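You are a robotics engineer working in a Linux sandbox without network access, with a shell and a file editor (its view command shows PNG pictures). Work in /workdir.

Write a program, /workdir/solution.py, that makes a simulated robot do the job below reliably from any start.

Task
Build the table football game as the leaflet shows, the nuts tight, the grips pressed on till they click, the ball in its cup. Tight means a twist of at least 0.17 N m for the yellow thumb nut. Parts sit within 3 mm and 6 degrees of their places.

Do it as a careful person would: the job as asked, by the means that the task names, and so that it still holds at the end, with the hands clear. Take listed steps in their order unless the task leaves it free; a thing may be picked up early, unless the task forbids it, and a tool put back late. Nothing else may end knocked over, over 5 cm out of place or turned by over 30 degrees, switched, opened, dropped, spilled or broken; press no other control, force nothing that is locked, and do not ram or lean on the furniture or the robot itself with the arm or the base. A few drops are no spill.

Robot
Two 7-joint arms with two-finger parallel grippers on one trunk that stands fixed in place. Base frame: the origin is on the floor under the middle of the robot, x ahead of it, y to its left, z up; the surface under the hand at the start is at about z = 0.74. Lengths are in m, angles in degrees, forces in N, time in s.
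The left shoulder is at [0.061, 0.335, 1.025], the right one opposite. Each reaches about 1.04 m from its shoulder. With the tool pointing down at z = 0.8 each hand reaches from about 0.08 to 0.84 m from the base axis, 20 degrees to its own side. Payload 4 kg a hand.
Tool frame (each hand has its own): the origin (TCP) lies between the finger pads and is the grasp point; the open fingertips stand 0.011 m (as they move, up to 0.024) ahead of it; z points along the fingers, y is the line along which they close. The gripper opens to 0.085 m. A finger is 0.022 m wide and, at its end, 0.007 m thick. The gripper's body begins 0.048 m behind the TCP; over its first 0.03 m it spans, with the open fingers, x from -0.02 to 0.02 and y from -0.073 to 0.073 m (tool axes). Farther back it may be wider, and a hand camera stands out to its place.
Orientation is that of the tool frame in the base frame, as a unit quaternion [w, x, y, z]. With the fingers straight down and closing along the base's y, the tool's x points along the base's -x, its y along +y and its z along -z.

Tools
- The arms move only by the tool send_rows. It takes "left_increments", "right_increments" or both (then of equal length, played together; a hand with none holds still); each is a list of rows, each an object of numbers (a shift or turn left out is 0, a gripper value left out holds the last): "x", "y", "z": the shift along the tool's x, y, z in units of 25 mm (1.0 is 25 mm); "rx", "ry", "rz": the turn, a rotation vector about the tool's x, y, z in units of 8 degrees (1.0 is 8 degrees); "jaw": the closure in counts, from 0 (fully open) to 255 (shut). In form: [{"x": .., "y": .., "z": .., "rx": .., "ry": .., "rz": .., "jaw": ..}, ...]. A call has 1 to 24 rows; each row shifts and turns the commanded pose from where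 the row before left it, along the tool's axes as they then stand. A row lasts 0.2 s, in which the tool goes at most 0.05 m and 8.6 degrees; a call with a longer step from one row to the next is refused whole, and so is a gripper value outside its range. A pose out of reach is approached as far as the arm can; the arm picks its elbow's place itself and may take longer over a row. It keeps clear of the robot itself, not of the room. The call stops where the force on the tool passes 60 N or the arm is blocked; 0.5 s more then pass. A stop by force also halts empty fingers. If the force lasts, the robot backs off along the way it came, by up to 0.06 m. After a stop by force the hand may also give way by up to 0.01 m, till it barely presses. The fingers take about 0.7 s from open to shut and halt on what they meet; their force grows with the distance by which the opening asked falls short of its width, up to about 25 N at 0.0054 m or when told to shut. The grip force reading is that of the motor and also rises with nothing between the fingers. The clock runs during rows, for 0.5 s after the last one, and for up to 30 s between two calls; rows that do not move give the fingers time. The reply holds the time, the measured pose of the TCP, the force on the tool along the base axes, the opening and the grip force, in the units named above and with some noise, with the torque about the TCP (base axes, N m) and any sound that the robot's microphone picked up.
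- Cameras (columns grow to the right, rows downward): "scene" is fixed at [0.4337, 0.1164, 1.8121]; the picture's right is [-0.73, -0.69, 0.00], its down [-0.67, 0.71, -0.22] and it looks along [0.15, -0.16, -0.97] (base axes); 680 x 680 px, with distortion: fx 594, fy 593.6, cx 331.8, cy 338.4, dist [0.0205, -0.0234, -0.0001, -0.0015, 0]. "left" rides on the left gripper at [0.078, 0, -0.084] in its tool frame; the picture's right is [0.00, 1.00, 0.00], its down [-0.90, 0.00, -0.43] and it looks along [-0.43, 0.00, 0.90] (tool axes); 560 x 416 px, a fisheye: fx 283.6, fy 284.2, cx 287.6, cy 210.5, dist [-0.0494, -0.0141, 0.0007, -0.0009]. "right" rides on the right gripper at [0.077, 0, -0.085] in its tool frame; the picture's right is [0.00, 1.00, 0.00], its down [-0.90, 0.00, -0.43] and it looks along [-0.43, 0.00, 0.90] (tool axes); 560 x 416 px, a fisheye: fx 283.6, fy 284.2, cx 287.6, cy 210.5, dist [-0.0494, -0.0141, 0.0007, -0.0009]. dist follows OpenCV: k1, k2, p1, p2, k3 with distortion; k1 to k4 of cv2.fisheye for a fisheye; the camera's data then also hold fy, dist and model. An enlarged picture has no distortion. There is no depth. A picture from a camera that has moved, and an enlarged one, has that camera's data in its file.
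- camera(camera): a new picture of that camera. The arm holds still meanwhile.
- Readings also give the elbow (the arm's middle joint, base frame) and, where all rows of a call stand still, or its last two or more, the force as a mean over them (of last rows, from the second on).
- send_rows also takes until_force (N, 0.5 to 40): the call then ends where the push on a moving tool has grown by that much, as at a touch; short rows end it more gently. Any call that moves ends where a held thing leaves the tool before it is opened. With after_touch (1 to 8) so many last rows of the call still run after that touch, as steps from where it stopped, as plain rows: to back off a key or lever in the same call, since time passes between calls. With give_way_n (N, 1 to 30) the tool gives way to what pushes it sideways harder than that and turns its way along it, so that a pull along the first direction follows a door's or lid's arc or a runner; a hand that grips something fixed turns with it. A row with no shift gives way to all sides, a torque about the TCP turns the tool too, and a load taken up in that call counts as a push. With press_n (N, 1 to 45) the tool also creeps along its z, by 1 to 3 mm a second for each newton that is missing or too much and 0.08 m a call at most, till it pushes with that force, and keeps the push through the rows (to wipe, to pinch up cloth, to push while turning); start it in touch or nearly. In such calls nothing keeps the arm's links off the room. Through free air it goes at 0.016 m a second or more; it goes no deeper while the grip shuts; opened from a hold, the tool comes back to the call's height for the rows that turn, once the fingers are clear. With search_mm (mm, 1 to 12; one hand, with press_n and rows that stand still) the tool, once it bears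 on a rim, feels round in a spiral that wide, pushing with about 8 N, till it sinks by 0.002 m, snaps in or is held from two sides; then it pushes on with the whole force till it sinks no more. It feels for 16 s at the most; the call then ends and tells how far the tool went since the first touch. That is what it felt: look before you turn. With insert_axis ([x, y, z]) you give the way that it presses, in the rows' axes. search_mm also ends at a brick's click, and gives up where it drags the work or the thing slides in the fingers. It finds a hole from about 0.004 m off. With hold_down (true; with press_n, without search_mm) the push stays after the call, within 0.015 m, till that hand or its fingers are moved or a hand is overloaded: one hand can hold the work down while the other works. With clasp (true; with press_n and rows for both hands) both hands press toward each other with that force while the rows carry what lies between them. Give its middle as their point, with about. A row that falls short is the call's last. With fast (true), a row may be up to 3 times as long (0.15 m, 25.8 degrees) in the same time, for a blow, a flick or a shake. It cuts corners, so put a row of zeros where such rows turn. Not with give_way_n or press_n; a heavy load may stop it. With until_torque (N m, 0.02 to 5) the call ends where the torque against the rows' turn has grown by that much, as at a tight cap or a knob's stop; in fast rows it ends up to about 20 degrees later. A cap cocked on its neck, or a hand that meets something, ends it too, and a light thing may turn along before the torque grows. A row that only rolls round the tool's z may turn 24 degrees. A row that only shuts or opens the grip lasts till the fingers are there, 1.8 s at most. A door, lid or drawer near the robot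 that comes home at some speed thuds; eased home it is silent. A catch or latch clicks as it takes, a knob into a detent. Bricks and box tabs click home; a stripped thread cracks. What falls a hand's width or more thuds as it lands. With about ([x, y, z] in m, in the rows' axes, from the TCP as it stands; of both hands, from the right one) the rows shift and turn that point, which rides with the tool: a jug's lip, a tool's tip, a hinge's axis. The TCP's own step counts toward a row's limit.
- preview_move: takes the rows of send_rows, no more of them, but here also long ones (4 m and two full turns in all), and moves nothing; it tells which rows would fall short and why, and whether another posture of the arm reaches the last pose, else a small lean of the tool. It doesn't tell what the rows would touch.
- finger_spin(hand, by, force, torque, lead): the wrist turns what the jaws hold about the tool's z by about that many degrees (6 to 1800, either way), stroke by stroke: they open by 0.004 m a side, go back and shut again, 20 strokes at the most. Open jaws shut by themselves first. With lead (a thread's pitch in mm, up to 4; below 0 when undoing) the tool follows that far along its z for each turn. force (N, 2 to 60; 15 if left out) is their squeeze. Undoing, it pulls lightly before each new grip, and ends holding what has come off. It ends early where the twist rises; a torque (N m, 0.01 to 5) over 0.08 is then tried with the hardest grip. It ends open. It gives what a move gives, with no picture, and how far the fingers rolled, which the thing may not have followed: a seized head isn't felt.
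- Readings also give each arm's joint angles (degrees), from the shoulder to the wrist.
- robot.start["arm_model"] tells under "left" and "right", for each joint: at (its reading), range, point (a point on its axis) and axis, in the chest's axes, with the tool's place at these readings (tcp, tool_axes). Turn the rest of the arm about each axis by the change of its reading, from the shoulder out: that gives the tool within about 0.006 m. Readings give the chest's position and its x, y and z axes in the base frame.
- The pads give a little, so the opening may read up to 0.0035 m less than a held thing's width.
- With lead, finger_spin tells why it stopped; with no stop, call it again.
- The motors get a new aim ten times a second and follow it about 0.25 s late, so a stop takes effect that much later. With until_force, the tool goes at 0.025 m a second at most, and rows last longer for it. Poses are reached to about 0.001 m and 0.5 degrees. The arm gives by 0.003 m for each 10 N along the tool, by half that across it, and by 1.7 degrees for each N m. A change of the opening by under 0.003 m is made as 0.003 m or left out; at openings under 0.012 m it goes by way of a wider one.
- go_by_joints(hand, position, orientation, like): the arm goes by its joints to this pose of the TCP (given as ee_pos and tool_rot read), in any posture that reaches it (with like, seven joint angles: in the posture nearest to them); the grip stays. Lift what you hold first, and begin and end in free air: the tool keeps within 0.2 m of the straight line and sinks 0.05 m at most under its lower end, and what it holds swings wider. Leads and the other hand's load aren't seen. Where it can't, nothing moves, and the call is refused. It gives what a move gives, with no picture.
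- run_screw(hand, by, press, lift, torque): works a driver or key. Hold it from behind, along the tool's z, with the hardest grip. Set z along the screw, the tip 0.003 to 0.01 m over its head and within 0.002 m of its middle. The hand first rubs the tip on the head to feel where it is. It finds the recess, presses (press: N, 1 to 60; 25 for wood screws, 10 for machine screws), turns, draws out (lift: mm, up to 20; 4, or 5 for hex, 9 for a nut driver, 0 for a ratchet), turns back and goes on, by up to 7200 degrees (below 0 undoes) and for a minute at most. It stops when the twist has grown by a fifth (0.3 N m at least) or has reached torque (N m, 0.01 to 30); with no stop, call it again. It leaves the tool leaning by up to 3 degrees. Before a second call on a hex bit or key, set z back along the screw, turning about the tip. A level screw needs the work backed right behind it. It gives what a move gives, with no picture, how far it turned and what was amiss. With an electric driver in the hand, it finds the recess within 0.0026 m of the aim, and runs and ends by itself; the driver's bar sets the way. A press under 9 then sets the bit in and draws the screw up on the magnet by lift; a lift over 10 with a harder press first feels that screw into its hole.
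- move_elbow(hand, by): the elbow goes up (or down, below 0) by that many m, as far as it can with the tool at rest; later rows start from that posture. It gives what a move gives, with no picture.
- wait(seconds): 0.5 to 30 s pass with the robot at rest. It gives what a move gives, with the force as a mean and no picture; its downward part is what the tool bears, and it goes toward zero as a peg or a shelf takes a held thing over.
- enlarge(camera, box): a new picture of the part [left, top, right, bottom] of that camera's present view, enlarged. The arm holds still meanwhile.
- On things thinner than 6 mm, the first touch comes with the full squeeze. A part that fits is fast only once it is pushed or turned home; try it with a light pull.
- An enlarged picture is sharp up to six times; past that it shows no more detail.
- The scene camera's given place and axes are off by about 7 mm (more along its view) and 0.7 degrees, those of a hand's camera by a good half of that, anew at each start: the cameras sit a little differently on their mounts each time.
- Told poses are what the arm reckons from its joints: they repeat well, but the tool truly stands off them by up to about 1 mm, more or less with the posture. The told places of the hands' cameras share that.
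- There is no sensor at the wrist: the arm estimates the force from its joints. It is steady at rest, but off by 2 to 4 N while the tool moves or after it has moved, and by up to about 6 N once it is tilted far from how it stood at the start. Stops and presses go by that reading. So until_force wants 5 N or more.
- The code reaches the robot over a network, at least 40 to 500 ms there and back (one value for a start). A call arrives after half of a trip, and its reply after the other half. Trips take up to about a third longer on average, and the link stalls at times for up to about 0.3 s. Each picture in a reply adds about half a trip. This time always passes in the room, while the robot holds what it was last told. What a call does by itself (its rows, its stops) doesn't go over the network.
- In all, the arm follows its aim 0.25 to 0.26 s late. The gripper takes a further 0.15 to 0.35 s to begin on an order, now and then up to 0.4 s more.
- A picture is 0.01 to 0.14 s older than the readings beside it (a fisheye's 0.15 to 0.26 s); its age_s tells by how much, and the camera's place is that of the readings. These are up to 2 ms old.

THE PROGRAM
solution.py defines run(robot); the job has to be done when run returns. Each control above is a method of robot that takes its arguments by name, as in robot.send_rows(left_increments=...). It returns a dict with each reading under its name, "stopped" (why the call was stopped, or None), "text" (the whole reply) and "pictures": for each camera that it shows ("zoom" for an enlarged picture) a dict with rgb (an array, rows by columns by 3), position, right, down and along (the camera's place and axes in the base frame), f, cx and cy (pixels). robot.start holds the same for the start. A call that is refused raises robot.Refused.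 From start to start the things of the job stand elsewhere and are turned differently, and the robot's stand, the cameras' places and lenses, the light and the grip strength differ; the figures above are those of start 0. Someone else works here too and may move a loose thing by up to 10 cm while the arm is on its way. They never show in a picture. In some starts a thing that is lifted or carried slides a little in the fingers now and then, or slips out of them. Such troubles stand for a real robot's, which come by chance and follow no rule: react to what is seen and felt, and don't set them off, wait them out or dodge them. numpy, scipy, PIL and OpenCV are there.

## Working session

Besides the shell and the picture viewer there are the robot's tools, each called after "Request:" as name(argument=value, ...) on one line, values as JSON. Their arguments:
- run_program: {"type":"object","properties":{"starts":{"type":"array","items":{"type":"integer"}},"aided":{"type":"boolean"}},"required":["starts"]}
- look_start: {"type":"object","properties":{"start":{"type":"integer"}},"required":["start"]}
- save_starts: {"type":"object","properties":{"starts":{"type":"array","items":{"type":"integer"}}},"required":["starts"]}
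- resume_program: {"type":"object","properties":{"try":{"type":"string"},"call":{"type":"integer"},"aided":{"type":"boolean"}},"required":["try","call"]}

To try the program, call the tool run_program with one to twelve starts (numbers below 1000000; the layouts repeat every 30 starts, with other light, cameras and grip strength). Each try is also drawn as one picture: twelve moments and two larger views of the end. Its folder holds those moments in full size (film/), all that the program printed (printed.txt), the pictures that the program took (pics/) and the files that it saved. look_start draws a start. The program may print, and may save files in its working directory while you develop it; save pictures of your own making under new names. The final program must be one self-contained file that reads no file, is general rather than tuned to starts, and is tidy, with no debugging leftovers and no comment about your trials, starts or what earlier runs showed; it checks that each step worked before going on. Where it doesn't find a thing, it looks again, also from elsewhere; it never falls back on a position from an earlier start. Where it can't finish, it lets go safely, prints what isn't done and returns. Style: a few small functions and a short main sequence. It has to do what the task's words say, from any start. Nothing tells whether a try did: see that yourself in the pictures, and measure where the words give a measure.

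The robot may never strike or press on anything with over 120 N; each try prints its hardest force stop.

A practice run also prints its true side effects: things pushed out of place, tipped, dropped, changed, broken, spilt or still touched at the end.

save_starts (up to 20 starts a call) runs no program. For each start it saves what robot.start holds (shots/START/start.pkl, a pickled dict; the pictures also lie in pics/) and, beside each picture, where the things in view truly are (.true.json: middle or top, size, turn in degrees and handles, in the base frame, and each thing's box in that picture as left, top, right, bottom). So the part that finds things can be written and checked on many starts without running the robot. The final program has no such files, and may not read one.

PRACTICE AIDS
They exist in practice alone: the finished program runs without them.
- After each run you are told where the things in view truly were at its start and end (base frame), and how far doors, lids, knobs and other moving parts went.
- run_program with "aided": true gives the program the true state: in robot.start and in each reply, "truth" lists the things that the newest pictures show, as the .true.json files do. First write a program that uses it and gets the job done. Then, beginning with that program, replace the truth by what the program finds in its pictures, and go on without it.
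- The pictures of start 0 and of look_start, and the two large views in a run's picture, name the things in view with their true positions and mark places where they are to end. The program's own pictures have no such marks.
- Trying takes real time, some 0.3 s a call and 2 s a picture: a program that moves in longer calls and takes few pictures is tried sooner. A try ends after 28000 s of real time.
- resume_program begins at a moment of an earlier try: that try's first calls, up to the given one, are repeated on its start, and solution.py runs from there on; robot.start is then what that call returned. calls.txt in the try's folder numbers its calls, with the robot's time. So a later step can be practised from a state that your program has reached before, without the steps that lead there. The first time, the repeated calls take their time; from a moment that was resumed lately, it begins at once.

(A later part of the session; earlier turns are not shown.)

```bash
cd /workdir/dev; cat a_base.py b_vision.py
```

```text
from functools import lru_cache

import cv2
import numpy as np
from scipy.spatial.transform import Rotation

TABLE = 0.74
UP = np.array([0.0, 0.0, 1.0])


class Trouble(Exception):
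    """A step has not worked."""


# ---------------------------------------------------------------- poses (4 x 4 matrices)

def shift(x=0.0, y=0.0, z=0.0):
    pose = np.eye(4)
    pose[:3, 3] = x, y, z
    return pose


def turn(x=0.0, y=0.0, z=0.0):
    """The pose of a rotation vector given in degrees."""
    pose = np.eye(4)
    pose[:3, :3] = cv2.Rodrigues(np.radians(np.array([x, y, z], float)))[0]
    return pose


def inv(pose):
    return np.linalg.inv(pose)


def apply(pose, points):
    return np.asarray(points, float) @ pose[:3, :3].T + pose[:3, 3]


def rotvec(pose):
    return Rotation.from_matrix(pose[:3, :3]).as_rotvec(degrees=True)


def wrap(angle, period=360.0):
    return (angle + period / 2) % period - period / 2


def slant(pose):
    """The rotation vector that takes the pose's z axis off the vertical."""
    axis = pose[:3, 2] * np.sign(pose[2, 2])
    across = np.cross(UP, axis)
    return across * np.degrees(np.arccos(min(1.0, axis[2]))) / max(np.linalg.norm(across), 1e-9)


def heading(pose):
    """Where the pose's x axis points once it is set upright."""
    upright = turn(*-slant(pose)) @ pose
    return np.degrees(np.arctan2(upright[1, 0], upright[0, 0]))


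def steepness(tool):
    """How far the fingers are from pointing straight down."""
    return np.degrees(np.arccos(np.clip(-tool[2, 2], -1, 1)))


def downward(point, yaw=0.0, lean=0.0):
    """A tool pose with the fingers down, the camera toward yaw, the wrist leaning that way."""
    return shift(*point) @ turn(z=yaw) @ turn(y=lean) @ turn(x=180)


def gap(a, b):
    return np.linalg.norm(a[:3, 3] - b[:3, 3]), np.linalg.norm(rotvec(inv(a) @ b))


# ---------------------------------------------------------------- arms

class Arm:
    def __init__(self, robot, side):
        self.robot, self.side = robot, side
        self.sign = 1 if side == "left" else -1
        model, start = robot.start["arm_model"][side], robot.start
        chest = shift(*start["chest position"])
        chest[:3, :3] = np.transpose(start["chest axes"])
        self.points = apply(chest, model["point"])
        self.axes = np.array(model["axis"]) @ chest[:3, :3].T
        self.zero, self.limits = np.array(model["at"]), np.array(model["range"])
        self.shoulder = self.points[1]
        self.load, self.held, self.source, self.sounds = None, None, None, ""
        self.take(start)
        self.home = self.aim = self.pose
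        self.lens = start["pictures"][side]
        self.camera = inv(self.pose) @ camera_pose(self.lens)
        self.balance, self.mount, self.fitness = np.ones(3), np.eye(4), 0.5

    def take(self, reply):
        self.reply = reply
        self.sounds += "".join(line for line in reply.get("text", "").splitlines() if line.startswith("heard"))
        w, x, y, z = reply[self.side + "_tool_rot"]
        self.pose = shift(*reply[self.side + "_ee_pos"])
        self.pose[:3, :3] = Rotation.from_quat([x, y, z, w]).as_matrix()
        self.joints = np.array(reply[self.side + "_joint angles"])
        self.force = np.array(reply[self.side + "_force"])
        self.opening = reply[self.side + "_opening"]
        return reply

    def forward(self, joints):
        """The tool's pose at these joint angles, and its Jacobian."""
        chain, points, axes = np.eye(4), [], []
        for point, axis, angle in zip(self.points, self.axes, joints - self.zero):
            points.append(apply(chain, point))
            axes.append(chain[:3, :3] @ axis)
            link = turn(*axis * angle)
            link[:3, 3] = point - link[:3, :3] @ point
            chain = chain @ link
        pose = chain @ self.home
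        return pose, np.vstack([np.cross(axes, pose[:3, 3] - points).T, np.transpose(axes)])

    def posture(self, pose, bend=22.0, margin=8.0):
        """Joint angles with the elbow up and a little out that reach the pose, or None."""
        wrist = apply(pose, [0, 0, -0.31]) - self.shoulder
        if not 0.3 < np.linalg.norm(wrist) < 0.735:
            return None
        bearing = np.degrees(np.arctan2(wrist[1], wrist[0]))
        roll = self.sign * wrap(bearing - heading(pose))
        joints = np.array([-self.sign * bearing - 10, 45, -20, 65, 15, 75, roll])
        free = [0, 1, 3, 4, 5, 6]
        for _ in range(30):
            now, jacobian = self.forward(joints)
            error = np.r_[pose[:3, 3] - now[:3, 3], np.radians(rotvec(pose @ inv(now)))]
            if np.abs(error).max() < 2e-4:
                joints = wrap(joints)
                inside = (joints > self.limits[:, 0] + margin) & (joints < self.limits[:, 1] - margin)
                return joints if inside.all() and joints[3] > bend else None
            step = np.degrees(np.linalg.lstsq(jacobian[:, free], error, rcond=1e-3)[0])
            joints[free] += step * min(1, 20 / np.abs(step).max())
        return None

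    def rows(self, target, step, swing=8.0):
        """Rows along a straight line, turning the way round that the wrist allows."""
        start = self.aim
        spin = wrap(heading(target) - heading(start))
        if abs(spin) > 45 and (joints := self.posture(target, 0, 0)) is not None:
            wanted = -self.sign * (joints - self.joints)[[0, 6]].sum()
            spin = wanted + wrap(spin - wanted)
        first, final = (slant(turn(z=-heading(pose)) @ pose) for pose in (start, target))
        way, lean = target[:3, 3] - start[:3, 3], final - first
        count = int(max(1, np.ceil(np.linalg.norm(way) / step), np.ceil((abs(spin) + np.linalg.norm(lean)) / swing)))
        rows, last = [], start
        for part in np.arange(1, count + 1) / count:
            pose = turn(z=heading(start) + spin * part) @ turn(*first + lean * part) @ turn(x=180)
            pose[:3, 3] = start[:3, 3] + way * part
            change, last = inv(last) @ pose, pose
            values = np.r_[change[:3, 3] / 0.025, rotvec(change) / 8]
            rows.append(dict(zip(("x", "y", "z", "rx", "ry", "rz"), values.tolist())))
        return rows

    def send(self, rows, **options):
        reply = self.take(self.robot.send_rows(**{self.side + "_increments": rows}, **options))
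        if self.load and (self.opening < 0.002 or "left the tool" in (reply["stopped"] or "")):
            part, self.load, self.aim = self.load, None, self.pose
            part.last = self.pose @ self.held
            raise Trouble(f"the {part.name} slipped out of the fingers")
        return reply

    def move(self, *targets, step=0.045, **options):
        """Go through the poses in straight lines; tells whether the last was reached."""
        rows = []
        for target in targets:
            rows += self.rows(target, min(step, 0.025) if self.load else step)
            self.aim = target
        rows += [] if options else [{}] * 3
        for first in range(0, len(rows), 24):
            if self.send(rows[first:first + 24], **options)["stopped"]:
                break
        if not self.reply["stopped"] and not self.arrived():
            self.send([{}] * 8)
        arrived = self.arrived() and not self.reply["stopped"]
        self.aim = shift(*0.5 * (self.pose - self.aim)[:3, 3]) @ self.aim if arrived else self.pose
        return arrived

    def arrived(self):
        distance, angle = gap(self.pose, self.aim)
        return distance < 0.005 and angle < 2.5

    def swing(self, target):
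        """Go by the joints, into the usual posture; tells whether the robot did."""
        x, y, z, w = Rotation.from_matrix(target[:3, :3]).as_quat()
        try:
            self.take(self.robot.go_by_joints(hand=self.side, position=target[:3, 3].tolist(),
                                              orientation=[w, x, y, z], like=self.posture(target, 0, 0).tolist()))
        except self.robot.Refused:
            return False
        self.aim = self.pose if self.reply["stopped"] else target
        return not self.reply["stopped"]

    def trim(self, target):
        """Take out what is left between the tool and a pose that it has nearly reached."""
        for _ in range(2):
            distance, angle = gap(self.pose, target)
            if distance > 0.0008 or angle > 0.4:
                self.aim = self.pose
                self.move(target)

    def push(self, way):
        """Shift the aim, however far the tool follows it."""
        target = shift(*way) @ self.aim
        self.send(self.rows(target, 0.002) + [{}])
        self.aim = self.pose if self.reply["stopped"] else target

    def jaws(self, opening):
        """Open or shut to so many mm."""
        self.send([{"jaw": int(np.clip(round((85.3 - opening) / 0.334), 0, 255))}])

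    def check(self, done, what):
        if not done:
            raise Trouble(f"{what} ({(self.reply['stopped'] or 'the hand fell short').split(';')[0]})")


# ---------------------------------------------------------------- pictures and model fitting

COLOURS = ["table", "red", "blue", "green", "yellow", "dark", "white", "wood", "brown", "hidden"]


def tint(rgb, colour):
    """How much each pixel is of this colour: about 1 if it is, about 0 on the table."""
    r, g, b = np.moveaxis(rgb, -1, 0)
    total = r + g + b + 0.12
    if colour == "red":
        return np.clip(3.0 * (r - g - np.maximum(g - b, 0)) / total, 0, 1)
    if colour == "blue":
        return np.clip(4.5 * (b - np.maximum(r, g)) / total, 0, 1)
    if colour == "green":
        return np.clip(5.0 * (g - np.maximum(r, b)) / total, 0, 1)
    if colour == "yellow":
        return np.clip(4.0 * (np.minimum(r, g) - b) / total, 0, 1)
    if colour == "wood":
        return np.clip(7.0 * (np.minimum(r, 1.2 * g) - b) / total, 0, 1)
    if colour == "brown":
        return np.clip(8.0 * (r - b) / total, 0, 1) * np.clip(3.0 * (0.95 - g), 0, 1)
    if colour == "table":
        return np.clip(2.0 - 60.0 * (rgb.max(-1) - rgb.min(-1)) / total, 0, 1) * (total > 1.3)
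    if colour == "white":
        return np.clip(1.5 - 4.0 * (rgb.max(-1) - rgb.min(-1)) / total, 0, 1) * np.clip(total - 0.5, 0, 1)
    return np.clip(0.9 - 1.1 * rgb.max(-1) + np.clip(5.0 * (b - r) / total, -0.3, 0.4), 0, 1)


class View:
    """An enlarged picture, in units of the table's colour, with its camera's pose."""

    def __init__(self, picture, balance, mount, blind=()):
        self.rgb = (picture["rgb"] / balance).astype(np.float32)
        self.focal, self.centre = picture["f"], np.array([picture["cx"], picture["cy"]])
        self.pose = camera_pose(picture) @ mount
        self.blind = list(blind)
        self.rgb /= np.percentile(self.rgb.mean(2)[self.draw([]) == 0], 80)

    def project(self, points):
        local = apply(inv(self.pose), points)
        return local[..., :2] / np.maximum(local[..., 2:], 0.01) * self.focal + self.centre

    def ground(self, pixels, height):
        """Where these pixels' rays meet a level plane."""
        flat = (np.asarray(pixels, float) - self.centre) / self.focal
        rays = np.concatenate([flat, np.ones_like(flat[..., :1])], -1) @ self.pose[:3, :3].T
        return self.pose[:3, 3] + rays * (height - self.pose[2, 3]) / np.minimum(rays[..., 2:], -0.01)

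    def draw(self, solids):
        """A picture of colour numbers, higher solids over lower ones."""
        labels = np.zeros(self.rgb.shape[:2], np.uint8)
        for colour, corners in sorted(list(solids) + self.blind, key=lambda solid: solid[1][:, 2].max()):
            hull = cv2.convexHull(np.clip(self.project(corners) * 8, -1e5, 1e5).astype(np.int32))
            cv2.fillConvexPoly(labels, hull, COLOURS.index(colour), shift=3)
        return labels

    def outline(self, solids, around=()):
        """Points on the visible colour borders of the solids, their normals in the picture and colours."""
        labels = self.draw(list(solids) + list(around))
        points, normals, colours = [], [], []
        for colour, corners in solids:
            pixels = self.project(corners)
            ring = cv2.convexHull(pixels.astype(np.float32), returnPoints=False)[:, 0]
            sides = pixels[np.roll(ring, -1)] - pixels[ring]
            lengths = np.linalg.norm(sides, axis=1) + 1e-9
            ends = np.cumsum(lengths)
            along = np.arange(min(2, ends[-1] / 2), ends[-1], max(4, ends[-1] / 600))
            side = np.searchsorted(ends, along)
            part = (1 - (ends[side] - along) / lengths[side])[:, None]
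            points.append(corners[ring[side]] * (1 - part) + corners[np.roll(ring, -1)[side]] * part)
            normals.append(sides[side, ::-1] * [1, -1] / lengths[side, None])
            colours.append(np.full(len(side), COLOURS.index(colour)))
        points, normals, colours = map(np.concatenate, (points, normals, colours))
        pixels = self.project(points)
        inner, outer, further = (sample(labels, pixels + normals * reach, cv2.INTER_NEAREST)
                                 for reach in (-1.0, 2.0, 4.0))
        hidden = COLOURS.index("hidden")
        keep = (inner == colours) & (outer != colours) & (colours != hidden) & (further != hidden)
        keep &= ((pixels > 4) & (pixels < np.array(labels.shape[::-1]) - 5)).all(1)
        return points[keep], normals[keep], colours[keep]

    def edges(self, points, normals, colours, reach):
        """How far along its normal the picture has each border, and whether it has one."""
        steps = np.arange(-reach - 3, reach + 4)
        strips = sample(self.rgb, self.project(points)[:, None] + normals[:, None] * steps[:, None])
        match = np.zeros(strips.shape[:2])
        for number in np.unique(colours):
            match[colours == number] = tint(strips[colours == number], COLOURS[number])
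        drop = np.maximum(match[:, :-4], match[:, 1:-3]) - np.minimum(match[:, 3:-1], match[:, 4:])
        places = steps[2:-2]
        best = np.argmax(drop * (1 - 0.3 * np.abs(places) / (reach + 1)), 1)
        slope = np.linalg.norm(strips[:, 3:-1] - strips[:, 1:-3], axis=2)
        weight = slope ** 3 * (np.abs(places - places[best, None]) <= 2) * (drop > 0.5 * drop.max(1)[:, None]) + 1e-12
        return weight @ places / weight.sum(1), drop[np.arange(len(best)), best] > 0.25

    def agreement(self, solids, around=()):
        """The share of the solids' outline that lies on an edge of the picture."""
        points, normals, colours = self.outline(solids, around)
        if len(points) == 0:
            return 0.0
        reach = 0.0006 * self.focal / np.median(apply(inv(self.pose), points)[:, 2])
        miss, found = self.edges(points, normals, colours, int(2 * reach) + 2)
        return np.mean(found / (1 + (miss / reach) ** 4))


def table_colour(view):
    """The commonest hue among the brighter pixels that look at the table."""
    places = np.mgrid[0.46:0.86:0.005, -0.6:0.75:0.005, TABLE:1:1].reshape(3, -1).T
    pixels = view.project(places)
    colours = sample(view.rgb, pixels[((pixels > 0) & (pixels < len(view.rgb) - 1)).all(1)]) + 1e-3
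    colours = colours[(colours[:, 1] > np.percentile(colours[:, 1], 40)) & (colours.max(1) < 0.99 * view.rgb.max())]
    hues = colours / colours[:, 1:2]
    hue = np.median(hues, 0)
    for reach in (0.15, 0.08, 0.04):
        hue = hues[np.linalg.norm(hues - hue, axis=1) < reach].mean(0)
    return hue


def camera_pose(picture):
    pose = shift(*picture["position"])
    pose[:3, :3] = Rotation.from_matrix(np.c_[picture["right"], picture["down"], picture["along"]]).as_matrix()
    return pose


def sample(image, pixels, mode=cv2.INTER_LINEAR):
    grid = pixels.reshape(len(pixels), -1, 2).astype(np.float32)
    values = cv2.remap(image, grid, None, mode, borderMode=cv2.BORDER_REPLICATE)
    return values.reshape(pixels.shape[:-1] + image.shape[2:])


def placed(solids, pose):
    return [(colour, apply(pose, corners)) for colour, corners in solids]


def corners_of(solids):
    return np.vstack([corners for _, corners in solids])


def masked(solids):
    return [("hidden", corners) for _, corners in solids]


def nudge(change):
    return shift(*change[:3]) @ turn(*np.degrees(change[3:6]))


def fit(views, solids, guess, freedom, around=(), search=0.006, mount_freedom=None):
    """The pose near the guess at which the solids' outline lies on the pictures' edges.

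    freedom says how far the pose may stray along and about its own axes (mm, degrees). Gives the
    pose, the share of the outline that was found, and the shift of the camera if that is let free.
    """
    units = np.repeat([1e-3, np.pi / 180], 3)
    stiffness = 1 / (np.r_[freedom, mount_freedom or [1e-6] * 6] * np.tile(units, 2)) ** 2
    change, told, share = np.zeros(12), [view.pose for view in views], 0.0
    for stage in (1, 0.7, 0.4, 0.2, 0.1, 0.1):
        pose = guess @ nudge(change)
        slopes, misses, reaches, total = [], [], [], 0
        for view, camera in zip(views, told):
            view.pose = camera @ nudge(change[6:])
            points, normals, colours = view.outline(placed(solids, pose), around)
            total += len(points)
            if len(points) == 0:
                continue
            seen = apply(inv(view.pose), points)
            reach = int(np.clip(stage * search * view.focal / np.median(seen[:, 2]), 3, 60))
            miss, found = view.edges(points, normals, colours, reach)
            pull = np.c_[normals, -(normals * seen[:, :2]).sum(1) / seen[:, 2]] * view.focal / seen[:, 2:]
            own = pull @ (inv(pose) @ view.pose)[:3, :3].T
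            slope = np.c_[own, np.cross(apply(inv(pose), points), own), -pull, -np.cross(seen, pull)]
            slopes.append(slope[found]), misses.append(miss[found]), reaches.append(np.full(found.sum(), reach))
        if sum(map(len, misses)) < 8:
            return guess, 0.0, np.eye(4)
        slope, miss, reach = map(np.concatenate, (slopes, misses, reaches))
        step = np.zeros(12)
        for softness in (1.0, 0.6, 0.4, 0.3, 0.3):
            weight = 0.4 / (1 + ((miss - slope @ step) / (softness * reach)) ** 2) ** 2
            step = np.linalg.solve(slope.T * weight @ slope + np.diag(stiffness),
                                   slope.T * weight @ miss - stiffness * change)
        change += step
        share = np.sum(np.abs(miss - slope @ step) < 0.6 * reach) / total
    return guess @ nudge(change), share, nudge(change[6:])
```

```bash
cd /workdir/dev; cat c_models.py d_find.py
```

```text
# ---------------------------------------------------------------- the parts (convex solids, in mm)

def mm(x=0.0, y=0.0, z=0.0, yaw=0.0):
    return shift(x / 1000, y / 1000, z / 1000) @ turn(z=yaw)


def box(colour, x, y, z):
    return colour, np.array([[a, b, c] for a in x for b in y for c in z]) / 1000


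def lathe(colour, profile, at=(0, 0, 0), axis=2, sides=20):
    """A round solid from pairs of (place along the axis, radius)."""
    angles = (np.arange(sides) + 0.5) * 2 * np.pi / sides
    rings = [np.c_[radius * np.cos(angles), radius * np.sin(angles), np.full(sides, place)]
             for place, radius in profile]
    return colour, (np.roll(np.vstack(rings), axis - 2, axis=1) + at) / 1000


def cabinet_shape():
    """x points to the blue goal, the cup hangs on the -y side."""
    solids = [box("wood", (-181, 181), (-92, 92), (0, 11.9)), box("green", (-140, 140), (-80, 80), (12,)),
              lathe("white", [(12.01, 25.9)], sides=32), lathe("green", [(12.02, 23.6)], sides=32),
              box("white", (-1.1, 1.1), (-80, 80), (12.03,)), lathe("dark", [(42, 13.5), (54, 13.5)], (0, -108, 0))]
    for side, colour in ((-1, "red"), (1, "blue")):
        solids += [box("white", (side * 109, side * 140), (-37.3, 37.3), (12.01,)),
                   box(colour, (side * 111.4, side * 138.4), (-35, 35), (12.02,)),
                   box("wood", (-152, 152), (side * 80, side * 92), (12, 64))]
        for half in (-1, 1):
            solids += [box("wood", (side * 140, side * 152), (half * 31.5, half * 92), (12, 64)),
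                       lathe("hidden", [(64, 3), (88, 3)], (side * 130, half * 86, 0), sides=8),
                       lathe("hidden", [(64, 3), (76, 3)], (side * 146, half * 52, 0), sides=8)]
    return solids


def goal_shape(colour):
    """The mouth is at -x."""
    solids = [box(colour, (-21, 21), (-30.5, 30.5), (40, 52)), box(colour, (18, 21), (-30.5, 30.5), (0, 52)),
              box("hidden", (-20, 18), (-27, 27), (2, 40))]
    for side in (-1, 1):
        solids += [box(colour, x, (side * 27.5, side * y), (0, 52))
                   for x, y in (((-21, 21), 30.5), ((-21, -18), 37), ((-5, -2), 37))]
    return solids


def rod_shape(colour, men):
    """The coloured tip is at +x."""
    solids = [lathe("dark", [(side * 58, 6), (side * 62, 6)], axis=0, sides=12) for side in (-1, 1)]
    solids += [lathe("hidden", [(-112, 3), (117, 3)], axis=0, sides=12), lathe(colour, [(117, 3.1), (132.5, 3.1)], axis=0, sides=12)]
    for x in men:
        solids += [lathe(colour, [(5, 3.5), (9, 4.9), (13, 4.9), (16, 2.5)], (x, 0, 0), sides=10),
                   box(colour, (x - 7.25, x + 7.25), (-5, 5), (-12, 5)), box("white", (x - 6, x + 6), (-4, 4), (-23, -12)),
                   box(colour, (x - 4, x + 4), (-3.5, 3.5), (-35, -23)), box(colour, (x - 5.5, x + 5.5), (-4, 4), (-43, -35))]
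    return solids


def rack_shape():
    return [box("brown", (-88, 88), (-87, 87), (0, 8)), box("brown", (-88, -78), (-87, 87), (8, 58)),
            box("brown", (78, 88), (-87, 87), (8, 58)), lathe("dark", [(42, 13.3), (54, 13.3)], (-102, 0, 0))]


def rail_shape():
    return [box("dark", (-152, 152), (-7, 7), (0, 12))]


def nut_shape():
    return [lathe("yellow", [(0, 7.5), (4, 7.5)]), lathe("yellow", [(4, 12), (14, 12)])]


def grip_shape(colour):
    """The bore is at -x, the closed and chamfered end at +x."""
    return [lathe(colour, [(-25, 10), (21, 10), (25, 8)], axis=0, sides=8)]


def bar_shape(colour):
    solids = [lathe(colour, [(-6.3, 5), (-4.3, 7), (4.3, 7), (6.3, 5)], (13.5 * bead, 0, 27), 0, 12) for bead in range(-2, 3)]
    for side in (-1, 1):
        solids += [lathe("hidden", [(0, 6.8), (34, 6.8)], (side * 52, 0, 0)), lathe("dark", [(34, 7), (35, 7)], (side * 52, 0, 0))]
    return solids


def ball_shape():
    return [lathe("white", [(9.5 * np.sin(a), 9.5 * np.cos(a)) for a in np.radians(np.arange(-80, 81, 16))])]


def fingertip(opening):
    """How far the fingertips stand ahead of the TCP (mm)."""
    return 24.3 - 57.15 * (1 - np.sqrt(1 - (opening / 114.3 - 0.0976) ** 2))


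def hand_shape(opening):
    """The gripper in the tool frame; its first two solids are the fingers."""
    tip, face = fingertip(opening), opening / 2
    finger = [(8.5, face, tip), (8.5, face + 7, tip), (11, face, tip - 2.5), (11, face + 8, tip - 2.5),
              (11, face + 13, tip - 14), (11, face + 13, tip - 38), (11, face, tip - 38)]
    link = [(14, face + 13, tip - 28), (14, face + 32, tip - 46), (14, face + 2, tip - 46), (14, face + 2, tip - 36)]
    knuckle = [(20, face + 32, tip - 46), (20, face + 2, tip - 42), (20, 8, -55), (20, 66 + face / 6, -55)]
    solids = [("hidden", np.array([[half * x, side * y, z] for half in (-1, 1) for x, y, z in corners]) / 1000)
              for corners in (finger, link, knuckle) for side in (-1, 1)]
    return solids + [box("hidden", (-20, 20), (-45, 45), (-78, -48))]


@lru_cache(maxsize=None)
def hand_points(opening):
    """Points spread over the gripper, its camera and the wrist, for finding how near they come to things."""
    parts = np.linspace(0, 1, 7)[:, None, None, None]
    solids = hand_shape(opening) + [box("hidden", (40, 100), (-25, 25), (-110, -70)), lathe("hidden", [(-300, 48), (-78, 48)], sides=8)]
    points = [(parts * corners[:, None] + (1 - parts) * corners).reshape(-1, 3) for _, corners in solids]
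    return np.unique(np.round(np.vstack(points), 4), axis=0)


class Grasp:
    """The tool's pose in a part's frame: the fingertips reach depth past the point, the pads are width apart."""

    def __init__(self, point, width, depth, way=0, roll=0, lean=0, flip=0):
        self.width = width
        self.tool = mm(*point, way) @ turn(x=roll) @ turn(y=lean) @ turn(x=180) @ mm(z=depth - fingertip(width), yaw=flip)

    def spare(self, lie):
        """Keep the fingertips off what the part lies on, if a slightly higher grasp does that."""
        tool = lie @ self.tool
        lift = 0.0017 - apply(tool, corners_of(hand_shape(self.width)[:2]))[:, 2].min()
        if steepness(tool) < STEEPEST and 0 < lift < 0.005:
            self.tool = inv(lie) @ shift(z=lift) @ tool


def pinches(points, width, depth, way=0, rolls=(0,), leans=range(-180, 180, 15)):
    return [Grasp(point, width, depth, way, roll, lean, flip) for point in points for roll in rolls for lean in leans for flip in (0, 180)]


class Part:
    """A thing on the table.

    lies: how it can rest on a flat top, the usual way first (turns about x and y); hangs: further
    ways it may be found; twists: turns that leave it looking alike; seats: where it may end, in the
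    cabinet's frame; entry: how far it sinks into its seat (mm).
    """

    def __init__(self, name, shape, lies=((0, 0),), hangs=(), twists=(np.eye(4),), grasps=(), seats=(), entry=0, side="right"):
        self.name, self.kind, self.shape, self.side = name, name.split()[-1], shape, side
        self.lies, self.hangs = ([self.resting(turn(*lie)) for lie in some] for some in (lies, hangs))
        self.twists, self.grasps, self.seats, self.entry = twists, grasps, seats, entry / 1000
        for grasp in grasps:
            for lie in self.lies:
                grasp.spare(lie)
        self.pose, self.last, self.seat, self.berth = None, None, None, None

    def resting(self, rotation):
        """The pose in which the part stands on the origin, turned so."""
        corners = apply(rotation, corners_of(self.shape))
        return shift(*-(corners.min(0) + corners.max(0))[:2] / 2, -corners[:, 2].min()) @ rotation

    def solids(self):
        return [] if self.pose is None else placed(self.shape, self.pose)

    def lose(self):
        if self.pose is not None:
            self.last, self.pose = self.pose, None


ROD, STEEPEST = 58.5, 62
ENDS = {"red": -1, "blue": 1}
RODS = [("red", "defence", -98.1, -26), ("blue", "attack", -32.6, -66), ("red", "attack", 32.6, 66), ("blue", "defence", 98.1, 26)]


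def spins(step, axis="z"):
    return [turn(**{axis: angle}) for angle in range(0, 360, step)]


def goal_part(colour):
    grasps = pinches([(12, 0, 42)], 61, 12, leans=(0,)) + pinches([(-11.5, 0, 42), (-11.5, 0, 26)], 74, 12)
    grasps += pinches([(0, -24, 42), (0, 24, 42)], 42, 12, 90)
    return Part(f"{colour} goal", goal_shape(colour), [(0, 0), (0, 90), (0, -90), (90, 0), (-90, 0), (180, 0)],
                grasps=grasps, seats=[mm(157.5 * ENDS[colour], 0, 12, 90 - 90 * ENDS[colour])], entry=52)


def rod_part(colour, role, x, y):
    men, holds = ((-48, 0, 48), (24, -24)) if role == "attack" else ((-30, 30), (0,))
    part = Part(f"{colour} {role} rod", rod_shape(colour, men), [(87, 0), (-87, 0)], [(roll, 0) for roll in (0, -30, 30, -60, 60)],
                grasps=pinches([(hold, 0, 0) for hold in holds], 6, 7, rolls=range(-90, 91, 30), leans=(-15, 0, 15)),
                seats=[mm(x, 0, ROD, 90 * ENDS[colour])], entry=11, side="left")
    part.berth = mm(0, y, 55.5, 90 - 90 * ENDS[colour])
    return part


def rail_part():
    return Part("top rail", rail_shape(), twists=spins(180), grasps=pinches([(-60, 0, 6), (60, 0, 6)], 14, 4),
                seats=[mm(0, y, 64) for y in (-86, 86)], entry=24, side="left")


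def nut_part():
    return Part("thumb nut", nut_shape(), [(0, 0), (0, 90), (180, 0)], twists=spins(30), grasps=pinches([(0, 0, 9)], 24, 4.5),
                seats=[mm(x, y, 76) for x in (-130, 130) for y in (-86, 86)], entry=12)


def grip_part(colour):
    return Part(f"{colour} grip", grip_shape(colour), [(0, 0), (0, 90), (0, -90)], twists=spins(45, "x"), grasps=pinches([(4, 0, 0)], 18.5, 6),
                seats=[mm(x, 138 * ENDS[colour], ROD, 90 * ENDS[colour]) for team, _, x, _ in RODS if team == colour])


def score_bar_part(colour):
    grasps = pinches([(0, 0, 27)], 14, 7, rolls=range(-45, 46, 15), leans=range(-45, 46, 15))
    grasps += pinches([(-52, 0, 12), (52, 0, 12)], 14, 4, 90, leans=(-60, 60))
    return Part(f"{colour} score bar", bar_shape(colour), [(0, 0), (90, 0)], twists=spins(180), grasps=grasps,
                seats=[mm(146 * ENDS[colour], 0, 64, 90)], entry=12)


def ball_part():
    part = Part("small ball", ball_shape(), twists=spins(10), grasps=[Grasp((0, 0, 0), 19, 1)], seats=[mm(0, -108, 55.5)], entry=12, side="left")
    part.berth = mm(-102, 0, 55.5)
    return part


def kit():
    """The game's parts in the order in which the leaflet mounts them."""
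    return ([goal_part(colour) for colour in ENDS] + [rod_part(*row) for row in RODS] + [rail_part(), rail_part()] + [nut_part() for _ in range(4)]
            + [grip_part(colour) for colour in ENDS for _ in range(2)] + [score_bar_part(colour) for colour in ENDS] + [ball_part()])


# ---------------------------------------------------------------- finding things

CELL = 0.002


def footprint(solids, low, size):
    """The height of the solids over each cell of a grid."""
    heights = np.zeros(size, np.float32)
    for _, corners in sorted(solids, key=lambda solid: solid[1][:, 2].max()):
        cells = np.round((corners[:, :2] - low)[:, ::-1] / CELL * 8).astype(np.int32)
        cv2.fillConvexPoly(heights, cv2.convexHull(cells), corners[:, 2].max(), shift=3)
    return heights


def radius(solids):
    return np.linalg.norm(corners_of(solids)[:, :2], axis=1).max()


def stamp(solids, yaw):
    """The cells that the solids cover when turned, round their origin."""
    half = int(radius(solids) / CELL) + 5
    return (footprint(placed(solids, shift(z=1) @ turn(z=yaw)), -half * CELL, (2 * half + 1,) * 2) > 0).astype(np.uint8)


def grown(grid, by):
    return cv2.dilate(grid, cv2.getStructuringElement(cv2.MORPH_ELLIPSE, (2 * round(by / CELL) + 1,) * 2))


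class Plan:
    """What several views show of a rectangle of the table, as seen from straight above."""

    def __init__(self, views, low, high, known=()):
        self.views, self.low, self.known = views, np.array(low, float), known
        self.grid = np.stack(np.meshgrid(*(np.arange(a, b, CELL) for a, b in zip(low, high)), indexing="ij"), -1)
        self.size = self.grid.shape[:2]
        self.layers = {}

    def layer(self, colour, height):
        """How much each cell is of this colour at this height, where nothing known hides it; steep views count most."""
        if (colour, height) not in self.layers:
            points = np.dstack([self.grid, np.full(self.size, height)])
            higher = [("hidden", np.maximum(corners, [-9, -9, height])) for _, corners in self.known if corners[:, 2].max() > height]
            total, weights = 0.0, 1e-9
            for view in self.views:
                mask = cv2.erode((view.draw(higher) == 0).astype(np.float32), None, iterations=3)
                pixels, rays = view.project(points), view.pose[:3, 3] - points
                seen = sample(mask, pixels) * ((pixels > 0) & (pixels < len(mask) - 1)).all(-1)
                weight = seen * (rays[..., 2] / np.linalg.norm(rays, axis=2)) ** 10
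                total, weights = total + weight * tint(sample(view.rgb, pixels), colour), weights + weight
            self.layers[colour, height] = (total / weights).astype(np.float32)
        return self.layers[colour, height]

    def matches(self, part, lie, height, allowed, count):
        """The likeliest poses of a part that lies so on a top of this height, by how its colours fit from above."""
        shape = placed(part.shape, lie)
        colours = {colour for colour, _ in shape} - {"hidden", "wood", "white"} or {"white"}
        yaws = np.arange(0, 360, np.clip(0.3 / radius(shape), 2, 15))
        scores = np.zeros((len(yaws),) + self.size, np.float32)
        for colour in colours:
            solids = [solid for solid in shape if solid[0] == colour]
            level = np.median([0.8 * corners[:, 2].max() + 0.2 * corners[:, 2].min() for _, corners in solids])
            layer = self.layer(colour, round(height + level, 3))
            for score, yaw in zip(scores, yaws):
                inside = stamp(solids, yaw)
                ring = grown(inside, 0.006) - inside
                score += cv2.filter2D(layer, -1, inside / inside.sum() - ring / ring.sum()) / len(colours)
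        best, poses = scores.max(0) * allowed, []
        while len(poses) < count and best.max() > 0.15:
            cell = np.unravel_index(best.argmax(), self.size)
            poses.append(shift(*self.grid[cell], height) @ turn(z=yaws[scores[:, cell[0], cell[1]].argmax()]) @ lie)
            hull = [("hidden", corners_of(placed(part.shape, poses[-1])))]
            best[grown(footprint(hull, self.low, self.size), 0.008) > 0] = 0
        return poses


def likeness(views, solids, around):
    """How well the views agree with the solids: their colour inside the outline, another just outside."""
    inside, outside = [[0.0]], [[0.0]]
    for view in views:
        labels = view.draw(list(solids) + list(around))
        own = np.where(view.draw(solids) == labels, labels, 0) * (view.draw(around) != labels)
        rim = cv2.dilate(own, None, iterations=4) * (view.draw(solids) == 0) * (labels != COLOURS.index("hidden"))
        for number in set(np.unique(own)) - {0, COLOURS.index("hidden")}:
            inside.append(tint(view.rgb[own == number], COLOURS[number]))
            outside.append(tint(view.rgb[(rim == number) & (labels != number)], COLOURS[number]))
    return np.concatenate(inside).mean() - np.concatenate(outside).mean()


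FLAT, ROUND, LOOSE = [6, 6, 0.01, 0.01, 0.01, 8], [6, 6, 0.01, 0.01, 0.01, 0.01], [6, 6, 8, 12, 12, 8]


def settle(part, views, guesses, around, freedom=FLAT, search=0.008, turns=None):
    """Fit the part at each guess, also turned where it might be mistaken; gives qualities and poses, the best first."""
    results, turns = [(0.0, None)], turns or {"goal": 4, "rack": 4, "grip": 2, "nut": 2}.get(part.kind, 1)
    for guess in guesses:
        corners = corners_of(placed(part.shape, guess))
        middle = shift(*(corners.min(0) + corners.max(0)) / 2)
        own = inv(middle) @ guess
        for spin in spins(360 // turns):
            pose, share, _ = fit(views, placed(part.shape, own), middle @ spin, freedom, around, search)
            results.append((share * likeness(views, placed(part.shape, pose @ own), around), pose @ own))
    return sorted(results, key=lambda result: -result[0])
```

```bash
cd /workdir/dev; cat e_shop.py
```

```text
# ---------------------------------------------------------------- the work table

WIDE = [90, 0, 470, 380]
LOW, HIGH = np.array([0.28, -0.76]), np.array([1.06, 0.88])
SIZE = tuple(np.ceil((HIGH - LOW) / CELL).astype(int))
CLEAR = TABLE + 0.115


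class Shop:
    """The arms, the parts and what is known of where they are."""

    def __init__(self, robot):
        self.robot = robot
        self.arms = {side: Arm(robot, side) for side in ("left", "right")}
        self.parts = kit()
        self.cabinet, self.rack = Part("cabinet", cabinet_shape()), Part("rack", rack_shape())
        self.top, self.backdrop = None, np.zeros(SIZE, np.float32)
        self.retries = 0
        self.stock()

    def stock(self):
        """The rack's shape takes in what is still in it."""
        self.rack.shape = rack_shape() + [solid for part in self.parts if part.berth is not None for solid in placed(part.shape, part.berth)]

    def loose(self):
        return [part for part in self.parts if part.seat is None and part.berth is None]

    def solids(self, *but):
        return [solid for part in [self.cabinet, self.rack] + self.loose() if part not in but for solid in part.solids()]

    def heights(self, *but):
        return np.maximum(footprint(self.solids(*but), LOW, SIZE), self.backdrop)

    def use(self, side):
        """The arm on that side, with the other one out of its way."""
        for arm in self.arms.values():
            if arm.side != side:
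                park(arm)
        return self.arms[side]

    def variation(self):
        """Between -1 and 1, and different after each mishap, so that a new look is taken from elsewhere."""
        return wrap(0.76 * self.retries, 2.0)


def cells(points):
    return tuple(np.clip(np.round((np.asarray(points)[..., :2] - LOW) / CELL).astype(int), 0, np.array(SIZE) - 1).T)


def overhead(arm, pose):
    """The pose raised till hand and load clear everything, and drawn in till the arm reaches it."""
    lowest = apply(pose, hand_points(0))[:, 2].min()
    lowest = min(lowest, corners_of(placed(arm.load.shape, pose @ arm.held))[:, 2].min()) if arm.load else lowest - 0.05
    raised = shift(z=max(0, CLEAR - lowest)) @ pose
    options = (shift(*part * (arm.shoulder - pose[:3, 3])[:2]) @ raised for part in np.arange(0, 0.4, 0.01))
    return next((option for option in options if arm.posture(option, 16, 0) is not None), raised)


def travel(arm, target):
    """Go to a pose; unless it is close by, over the top of everything."""
    distance, angle = gap(arm.aim, target)
    over = [overhead(arm, pose) for pose in (arm.aim, target) if distance > 0.012 or angle > 8]
    if over and arm.load is None and abs(arm.joints[2] + 20) > 25 and arm.posture(over[1], 0, 0) is not None:
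        arm.move(over[0])
        over = [] if arm.swing(over[1]) else over[1:]
    arm.move(*over, target)
    distance, angle = gap(arm.pose, target)
    show(arm, "SHORT", distance > 0.005 or angle > 2.5)
    arm.check(distance < 0.015 and angle < 6, f"the {arm.side} hand doesn't get there")


def park(arm):
    rest = downward([0.38, 0.55 * arm.sign, 1.02])
    if gap(arm.pose, rest)[0] > 0.02:
        travel(arm, rest)


def sidestep(arm, count=1):
    """Move the camera a little, which also takes it out of a glare."""
    aside = turn(z=70 * (1 - count))[:3, :3] @ (arm.aim[:3, 1] * [1, 1, 0])
    travel(arm, overhead(arm, shift(*0.07 * aside * np.sign(aside @ (arm.shoulder - arm.aim[:3, 3]))) @ arm.aim))


def framing(arm, solids, margin):
    """The square of the hand camera's fisheye picture that holds these solids."""
    points = apply(inv(arm.pose @ arm.camera @ arm.mount), corners_of(solids))
    across = np.linalg.norm(points[:, :2], axis=1, keepdims=True) + 1e-9
    angle = np.arctan2(across, points[:, 2:])
    pixels = points[:, :2] / across * angle * (1 + arm.lens["dist"][0] * angle ** 2) * arm.lens["f"]
    pixels = np.clip(pixels + [arm.lens["cx"], arm.lens["cy"]], WIDE[:2], WIDE[2:])
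    size = int(np.clip(np.ptp(pixels, axis=0).max() + 2 * margin, 130, 380))
    left, top = np.clip((pixels.min(0) + pixels.max(0) - size) // 2, WIDE[:2], np.subtract(WIDE[2:], size)).astype(int).tolist()
    return [left, top, left + size, top + size]


def look(arm, at=None, margin=25):
    """A view from the hand's camera: one enlarged on some solids, or a wide one in which the load counts as hidden."""
    picture = arm.robot.enlarge(camera=arm.side, box=framing(arm, at, margin) if at else WIDE)["pictures"]["zoom"]
    arm.pose = camera_pose(picture) @ inv(arm.camera)
    load = masked(placed(arm.load.shape, arm.held)) if arm.load and not at else []
    return View(picture, arm.balance, arm.mount, placed(hand_shape(1000 * arm.opening) + load, arm.pose))


# ---------------------------------------------------------------- surveying and searching

NEEDED, SURE = {"goal": 0.25, "grip": 0.25, "ball": 0.25}, 0.4


def touches(solids, others):
    return (footprint(solids, LOW, SIZE) * footprint(others, LOW, SIZE)).any()


def locate(shop, part, plan, anyhow=False):
    """The quality and pose of the best match for the part where nothing else is known to be.

    It is sought standing on the table or, with anyhow, lying in any way on anything.
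    """
    around, table = shop.solids(part), (plan.grid[..., 0] < 0.96) * (1 if shop.top is None else shop.top[cells(plan.grid)].T)
    tops = {TABLE: table * (grown(footprint(around, plan.low, plan.size), 0.004) == 0)}
    anyhow = anyhow and part.seats
    if anyhow:
        near = grown(footprint(shop.cabinet.solids() + shop.rack.solids(), plan.low, plan.size), 0.02) > 0
        tops.update({TABLE + height: near for height in ((0.012, 0.046, 0.062) if part.kind == "ball" else (0.012, 0.062, 0.076))})
    guesses = [guess for lie in (part.lies + part.hangs if anyhow else part.lies[:1]) for height, allowed in tops.items()
               if allowed.any() for guess in plan.matches(part, lie, height, allowed, 2 if anyhow else 3)]
    results = settle(part, plan.views, guesses, around)
    leaning = [pose for _, pose in results[:5] if anyhow and pose is not None and touches(placed(part.shape, pose), around)]
    tilted = settle(part, plan.views, leaning, around, LOOSE, turns=1)
    log("locate", part.name, *results[:3], "tilted", *tilted[:2])
    quality, pose = results[0] if results[0][0] > 0.85 * tilted[0][0] else tilted[0]
    return quality, pose if quality > NEEDED.get(part.kind, 0.15) else None


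def scan(shop, side):
    """Views of this arm's half of the table."""
    arm, views = shop.use(side), []
    arm.jaws(85)
    for x, y, lean in ((0.5, 0.47 + 0.05 * arm.sign, 0), (0.7, 0.42, -20), (0.7, 0.15, -20), (0.5, 0.12, 0)):
        travel(arm, overhead(arm, downward([x, y * arm.sign + 0.06 * shop.variation(), 1.0], 15 * shop.variation(), lean)))
        views.append(look(arm))
    return views


def calibrate(shop, arm, views, spot):
    """Find how the camera sits on its mount, from views of the cabinet with the hand turned."""
    views, pose, mount = list(views), shop.cabinet.pose, arm.mount
    for aside, yaw in ((0, 120), (0, 30), (0, -60), (0.12, -120)):
        travel(arm, overhead(arm, downward(np.add(spot, [0, aside * arm.sign, 0]), yaw * arm.sign)))
        views.append(look(arm))
    for search in (0.012, 0.004):
        pose, share, change = fit(views, shop.cabinet.shape, pose, FLAT, shop.solids(shop.cabinet), search, [5, 5, 5, 0.5, 0.5, 0.5])
        mount = mount @ change
    log("calibrate", arm.side, share, pose, mount)
    if share > 0.85 * arm.fitness:
        shop.cabinet.pose, arm.mount, arm.fitness = pose, mount, share


def map_table(shop, plan):
    """Find the table's top and the things on it, and heights to keep over for what stands at its back."""
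    bare = cv2.morphologyEx((plan.layer("table", TABLE) > 0.6).astype(np.uint8), cv2.MORPH_OPEN, np.ones((7, 7)))
    outline = max(cv2.findContours(bare, cv2.RETR_EXTERNAL, cv2.CHAIN_APPROX_SIMPLE)[0], key=cv2.contourArea)
    shop.top = cv2.fillConvexPoly(np.zeros_like(bare), np.round(cv2.boxPoints(cv2.minAreaRect(outline))).astype(np.int32), 1)
    for part in [shop.rack] + sorted(shop.loose(), key=lambda part: ["bar", "goal", "rail", "grip", "nut"].index(part.kind)):
        part.pose = locate(shop, part, plan)[1]
    strange = (1 - bare) * shop.top * (plan.grid[..., 0] > 0.82) * (grown(shop.heights(), 0.02) == 0)
    strange = cv2.morphologyEx(strange, cv2.MORPH_OPEN, np.ones((15, 15)))
    shop.backdrop = strange * (TABLE + 0.02 + 1.5 * CELL * cv2.distanceTransform(strange, cv2.DIST_L2, 3))


def survey(shop):
    """Tune both hands' cameras to the light and to their mounts, and map the table."""
    views = []
    for side in ("right", "left"):
        arm = shop.arms[side]
        arm.balance = np.ones(3)
        own = scan(shop, side)
        arm.balance = table_colour(own[1])
        for view in own:
            view.rgb /= arm.balance / arm.balance.mean()
        if shop.cabinet.pose is None:
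            shop.cabinet.pose = locate(shop, shop.cabinet, Plan(own, (0.4, -0.3), (0.96, 0.4)))[1]
        need(shop.cabinet)
        calibrate(shop, arm, own, [0.6, 0.03, 0.95])
        views += own
    map_table(shop, Plan(views, LOW, HIGH))


def study(shop, part, near):
    """Look at a place from three sides; gives the quality and pose of the best match for the part there."""
    point, reach = np.clip(near[:2, 3], [0.42, -0.62], [0.92, 0.72]), 0.11 + radius(part.shape)
    arm, views = shop.use("left" if point[1] > 0 else "right"), []
    bearing = np.degrees(np.arctan2(*(point - arm.shoulder[:2])[::-1]))
    square = placed([("hidden", np.array([[x, y, 0] for x in (-reach, reach) for y in (-reach, reach)]))], shift(*point, TABLE + 0.03))
    arm.jaws(85)
    for yaw in np.array([-100, 0, 100]) + 25 * shop.variation():
        poses = [shift(*point, TABLE) @ turn(z=bearing) @ turn(y=-lean) @ downward([0, 0, 0.17 + 0.3 * reach], yaw) @ shift(x=0.04)
                 for lean in range(0, 50, 8)]
        travel(arm, overhead(arm, next((pose for pose in poses if arm.posture(pose) is not None), poses[0])))
        views.append(look(arm, square, 0))
    return locate(shop, part, Plan(views, point - reach, point + reach, shop.solids()), anyhow=True)


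def need(*things):
    for thing in things:
        if thing.pose is None:
            raise Trouble(f"the {thing.name} isn't found")


def review(shop):
    """Look over the table again, and search for what isn't where it should be: near there, or else anywhere."""
    views, things = scan(shop, "left") + scan(shop, "right"), [shop.cabinet, shop.rack] + shop.loose()
    for thing in things:
        quality = thing.pose is not None and settle(thing, views, [thing.pose], shop.solids(thing), turns=1)[0][0]
        log("review", thing.name, quality)
        if quality < 0.25:
            thing.lose()
    for thing in (thing for thing in things if thing.pose is None):
        finds = [(0.0, None) if thing.last is None else study(shop, thing, thing.last)]
        if finds[0][0] < SURE and (guess := locate(shop, thing, Plan(views, LOW, HIGH, shop.solids()), anyhow=True)[1]) is not None:
            finds.append(study(shop, thing, guess))
        thing.pose = max(finds, key=lambda find: find[0])[1]


# ---------------------------------------------------------------- choosing grasps and places

class Room:
    """Rates poses of an arm by reach and by the room left round the fingers."""

    def __init__(self, arm, heights, care=1.0, back=0.09):
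        heights = np.maximum(heights, TABLE)
        self.layers = [(grown(heights, by), care * cost) for by, cost in ((0, np.inf), (0.002, 6), (0.006, 2), (0.012, 0.5))]
        self.arm, self.back = arm, back

    def cost(self, tool, opening, steepest=STEEPEST):
        if steepness(tool) > steepest:
            return np.inf
        points = apply(tool, hand_points(opening))
        under = cells(points)
        tight = next((cost for layer, cost in self.layers if (layer[under] > points[:, 2]).any()), 0)
        joints = self.arm.posture(tool) if tight < np.inf else None
        if joints is None or any(self.arm.posture(off, 10, 4) is None for off in (tool @ shift(z=-self.back), shift(z=0.06) @ tool)):
            return np.inf
        return tight + steepness(tool) / 30 + (joints[6] / 150) ** 4


def wide(grasp):
    """The opening with which a grasp is begun."""
    return 85 if grasp.width > 40 else grasp.width + 14


class Stop:
    """Poses in which a part may be taken or left, each with an effort; holds the best of them for each grasp."""

    def __init__(self, part, poses, rate):
        poses = [(effort, pose @ twist) for effort, pose in poses for twist in part.twists] or [(np.inf, np.eye(4))]
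        table = np.array([[effort + rate(pose @ grasp.tool, grasp) for grasp in part.grasps] for effort, pose in poses])
        self.costs, self.poses = table.min(0), [poses[index][1] for index in table.argmin(0)]

    def to(self, other):
        return (self.costs + other.costs).min()


def spots(shop, part, arm):
    """Places on the bare table within reach and out of the cabinet's way, the roomiest and nearest first."""
    free = shop.top * (shop.heights(part) == 0) * (1 - reserved(shop))
    room = np.minimum(cv2.distanceTransform(free.astype(np.uint8), cv2.DIST_L2, 3) * CELL, 0.04)
    grid = np.moveaxis(np.indices(SIZE), 0, -1) * CELL + LOW
    near = (np.linalg.norm(grid - arm.shoulder[:2], axis=2) < 0.66) * (grid[..., 1] * arm.sign > -0.05) * (np.abs(grid[..., 1]) < 0.58)
    distance, found = np.linalg.norm(grid - part.pose[:2, 3], axis=2), []
    for turned in np.arange(-180, 180, 45):
        yaw = np.degrees(np.arctan2(part.pose[1, 0], part.pose[0, 0])) + turned
        around = cv2.erode(room, stamp(placed(part.shape, part.lies[0]), yaw))
        score = np.where(near & (around > 0.012), around - 0.04 * distance - 2e-5 * abs(turned), -np.inf)
        cell = np.unravel_index(score.argmax(), SIZE)
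        if np.isfinite(score[cell]):
            found.append((score[cell], shift(*grid[cell], TABLE) @ turn(z=yaw)))
    return [spot for _, spot in sorted(found, key=lambda spot: -spot[0])]


def table_stops(shop, part, arm, lies):
    room, places = Room(arm, shop.heights(part)), spots(shop, part, arm)
    return [Stop(part, [(0.1 * rank, spot @ lie)], lambda tool, grasp: room.cost(tool, wide(grasp)))
            for lie in lies for rank, spot in enumerate(places)]


def route(shop, part, ends):
    """The first leg of the easiest way to one of the stops that ends(arm) gives, with rests on the table if need be.

    Gives the arm, the grasp, the part's poses at both ends of the leg, and whether that is all of the way.
    """
    for arm in sorted(shop.arms.values(), key=lambda arm: arm.side != part.side):
        room, goals = Room(arm, shop.heights(part)), ends(arm)
        start = Stop(part, [(0, part.pose)], lambda tool, grasp: room.cost(tool, wide(grasp)))
        for lies in ((), part.lies[:1], part.lies) if start.costs.min() < np.inf else ():
            stops = goals + (table_stops(shop, part, arm, lies) if lies else [])
            onward = [0 if stop in goals else np.inf for stop in stops]
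            for _ in range(2):
                onward = [min([own] + [5 + stop.to(other) + rest for other, rest in zip(stops, onward)]) for stop, own in zip(stops, onward)]
            cost, stop = min(((start.to(stop) + rest, stop) for stop, rest in zip(stops, onward)), key=lambda way: way[0], default=(np.inf, None))
            if cost < np.inf:
                best = (start.costs + stop.costs).argmin()
                log("route", part.name, arm.side, cost, part.grasps[best].width, start.poses[best] @ part.grasps[best].tool, stop.poses[best] @ part.grasps[best].tool, stop in goals)
                return arm, part.grasps[best], start.poses[best], stop.poses[best], stop in goals
    part.lose()
    raise Trouble(f"no way is found to move the {part.name}")


# ---------------------------------------------------------------- picking and putting

def upright_round(part):
    return part.kind == "ball" or part.kind == "nut" and abs(part.pose[2, 2]) > 0.95


def inspect(shop, arm, part):
    """Look closely at where the part lies, again from elsewhere while it is in doubt."""
    views = []
    for needed in (0.4, 0.25, 0.8 * NEEDED.get(part.kind, 0.15)):
        if views:
            sidestep(arm, len(views))
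        views.append(look(arm, part.solids()))
        results = settle(part, views, [part.pose], shop.solids(part), ROUND if upright_round(part) else FLAT, 0.005, 1 if upright_round(part) else None)
        quality, pose = results[0]
        log("inspect", part.name, quality, results[1][0], pose, gap(part.pose, pose) if pose is not None else None)
        if quality > needed:
            part.pose = pose
            return
    if shop.rack.pose is not None and gap(shop.rack.pose, part.pose)[0] < 0.12:
        shop.rack.lose()
    part.lose()
    raise Trouble(f"the {part.name} isn't where it was")


def inspect_hold(arm):
    """Allow for where the load sits between the fingers; a load that has slid or turned there is no use."""
    shape = placed(arm.load.shape, arm.held)
    for count in range(2 if arm.load.kind != "ball" else 0):
        if count:
            sidestep(arm)
        view = look(arm, placed(shape, arm.pose), 35)
        poses = [fit([view], shape, arm.pose, freedom, search=0.005)[0] for freedom in ([2, 0.5, 0.01, 0.01, 0.01, 0.01], [4, 0.5, 3, 0.01, 4, 0.01])]
        shifted, slid = (view.agreement(placed(shape, pose)) for pose in poses)
        log("hold", arm.load.name, view.agreement(placed(shape, arm.pose)), shifted, slid, *[(inv(arm.pose) @ p)[:3, 3] * 1000 for p in poses], rotvec(inv(arm.pose) @ poses[1])[1], true_hold(arm))
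        if shifted > max(0.3, slid - 0.25) and gap(arm.pose, poses[0])[0] < 0.004:
            arm.held = inv(arm.pose) @ poses[0] @ arm.held
            return
    if arm.load.kind != "ball":
        raise Trouble(f"the {arm.load.name} has slid in the fingers")


def grab(arm, part, grasp):
    """Go down over the part and shut the fingers on it."""
    tool = part.pose @ grasp.tool @ shift(z=-0.004 * (part.kind == "ball"))
    travel(arm, tool @ shift(z=-0.09))
    part.lose()
    arm.check(arm.move(tool, until_force=8), f"no way down to the {part.name}")
    arm.trim(tool)
    if part.kind == "ball":
        arm.jaws(23)
        arm.move(arm.aim @ shift(z=0.008), step=0.001, until_force=5)
        show(arm, "rim")
    arm.jaws(0)
    log("grasp", part.name, arm.opening, grasp.width)
    if not -4.5 < 1000 * arm.opening - grasp.width < 2:
        raise Trouble(f"the fingers missed the {part.name}")
    held, centred = inv(arm.pose) @ part.last, inv(grasp.tool)
    arm.load, arm.held, arm.source = part, shift(held[0, 3] - centred[0, 3], 0, held[2, 3] - centred[2, 3]) @ centred, part.last


def pick(shop, arm, part, grasp, planned):
    """Lift the part; tells False, with nothing touched, if from close by it turns out to lie otherwise."""
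    shop.use(arm.side).jaws(wide(grasp))
    travel(arm, planned @ grasp.tool @ shift(z=-0.09))
    part.pose = planned
    inspect(shop, arm, part)
    if gap(planned, part.pose)[1] > 20:
        return False
    grab(arm, part, grasp)
    arm.check(arm.move(shift(z=0.06) @ arm.aim), f"the {part.name} isn't lifted")
    inspect_hold(arm)
    return True


def release(arm, by=9):
    """Open the fingers by so many mm and draw them back."""
    part, arm.load = arm.load, None
    part.last = arm.pose @ arm.held
    arm.jaws(1000 * arm.opening + (4 if part.kind == "ball" else by))
    arm.move(arm.aim @ shift(z=-0.06))


def touch_down(arm, pose):
    """Lower the load to a pose; tells whether it got there before it bore on something."""
    tool = pose @ inv(arm.held)
    travel(arm, shift(z=0.06) @ tool)
    arm.move(shift(z=-0.006) @ tool, until_force=6)
    show(arm, "set down")
    return arm.pose[2, 3] - tool[2, 3] < 0.005


def set_down(arm, pose):
    part = arm.load
    if not touch_down(arm, pose):
        raise Trouble(f"something is in the way of the {part.name}")
    release(arm, 14)
    part.pose = pose


def fetch(shop, part, ends):
    """Take the part in a grasp that suits one of the ends; gives the arm and the pose that it is bound for."""
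    for _ in range(6):
        arm, grasp, start, end, last = route(shop, part, ends)
        if pick(shop, arm, part, grasp, start):
            if last:
                return arm, end
            set_down(arm, end)
    part.lose()
    raise Trouble(f"the {part.name} can't be taken")
```

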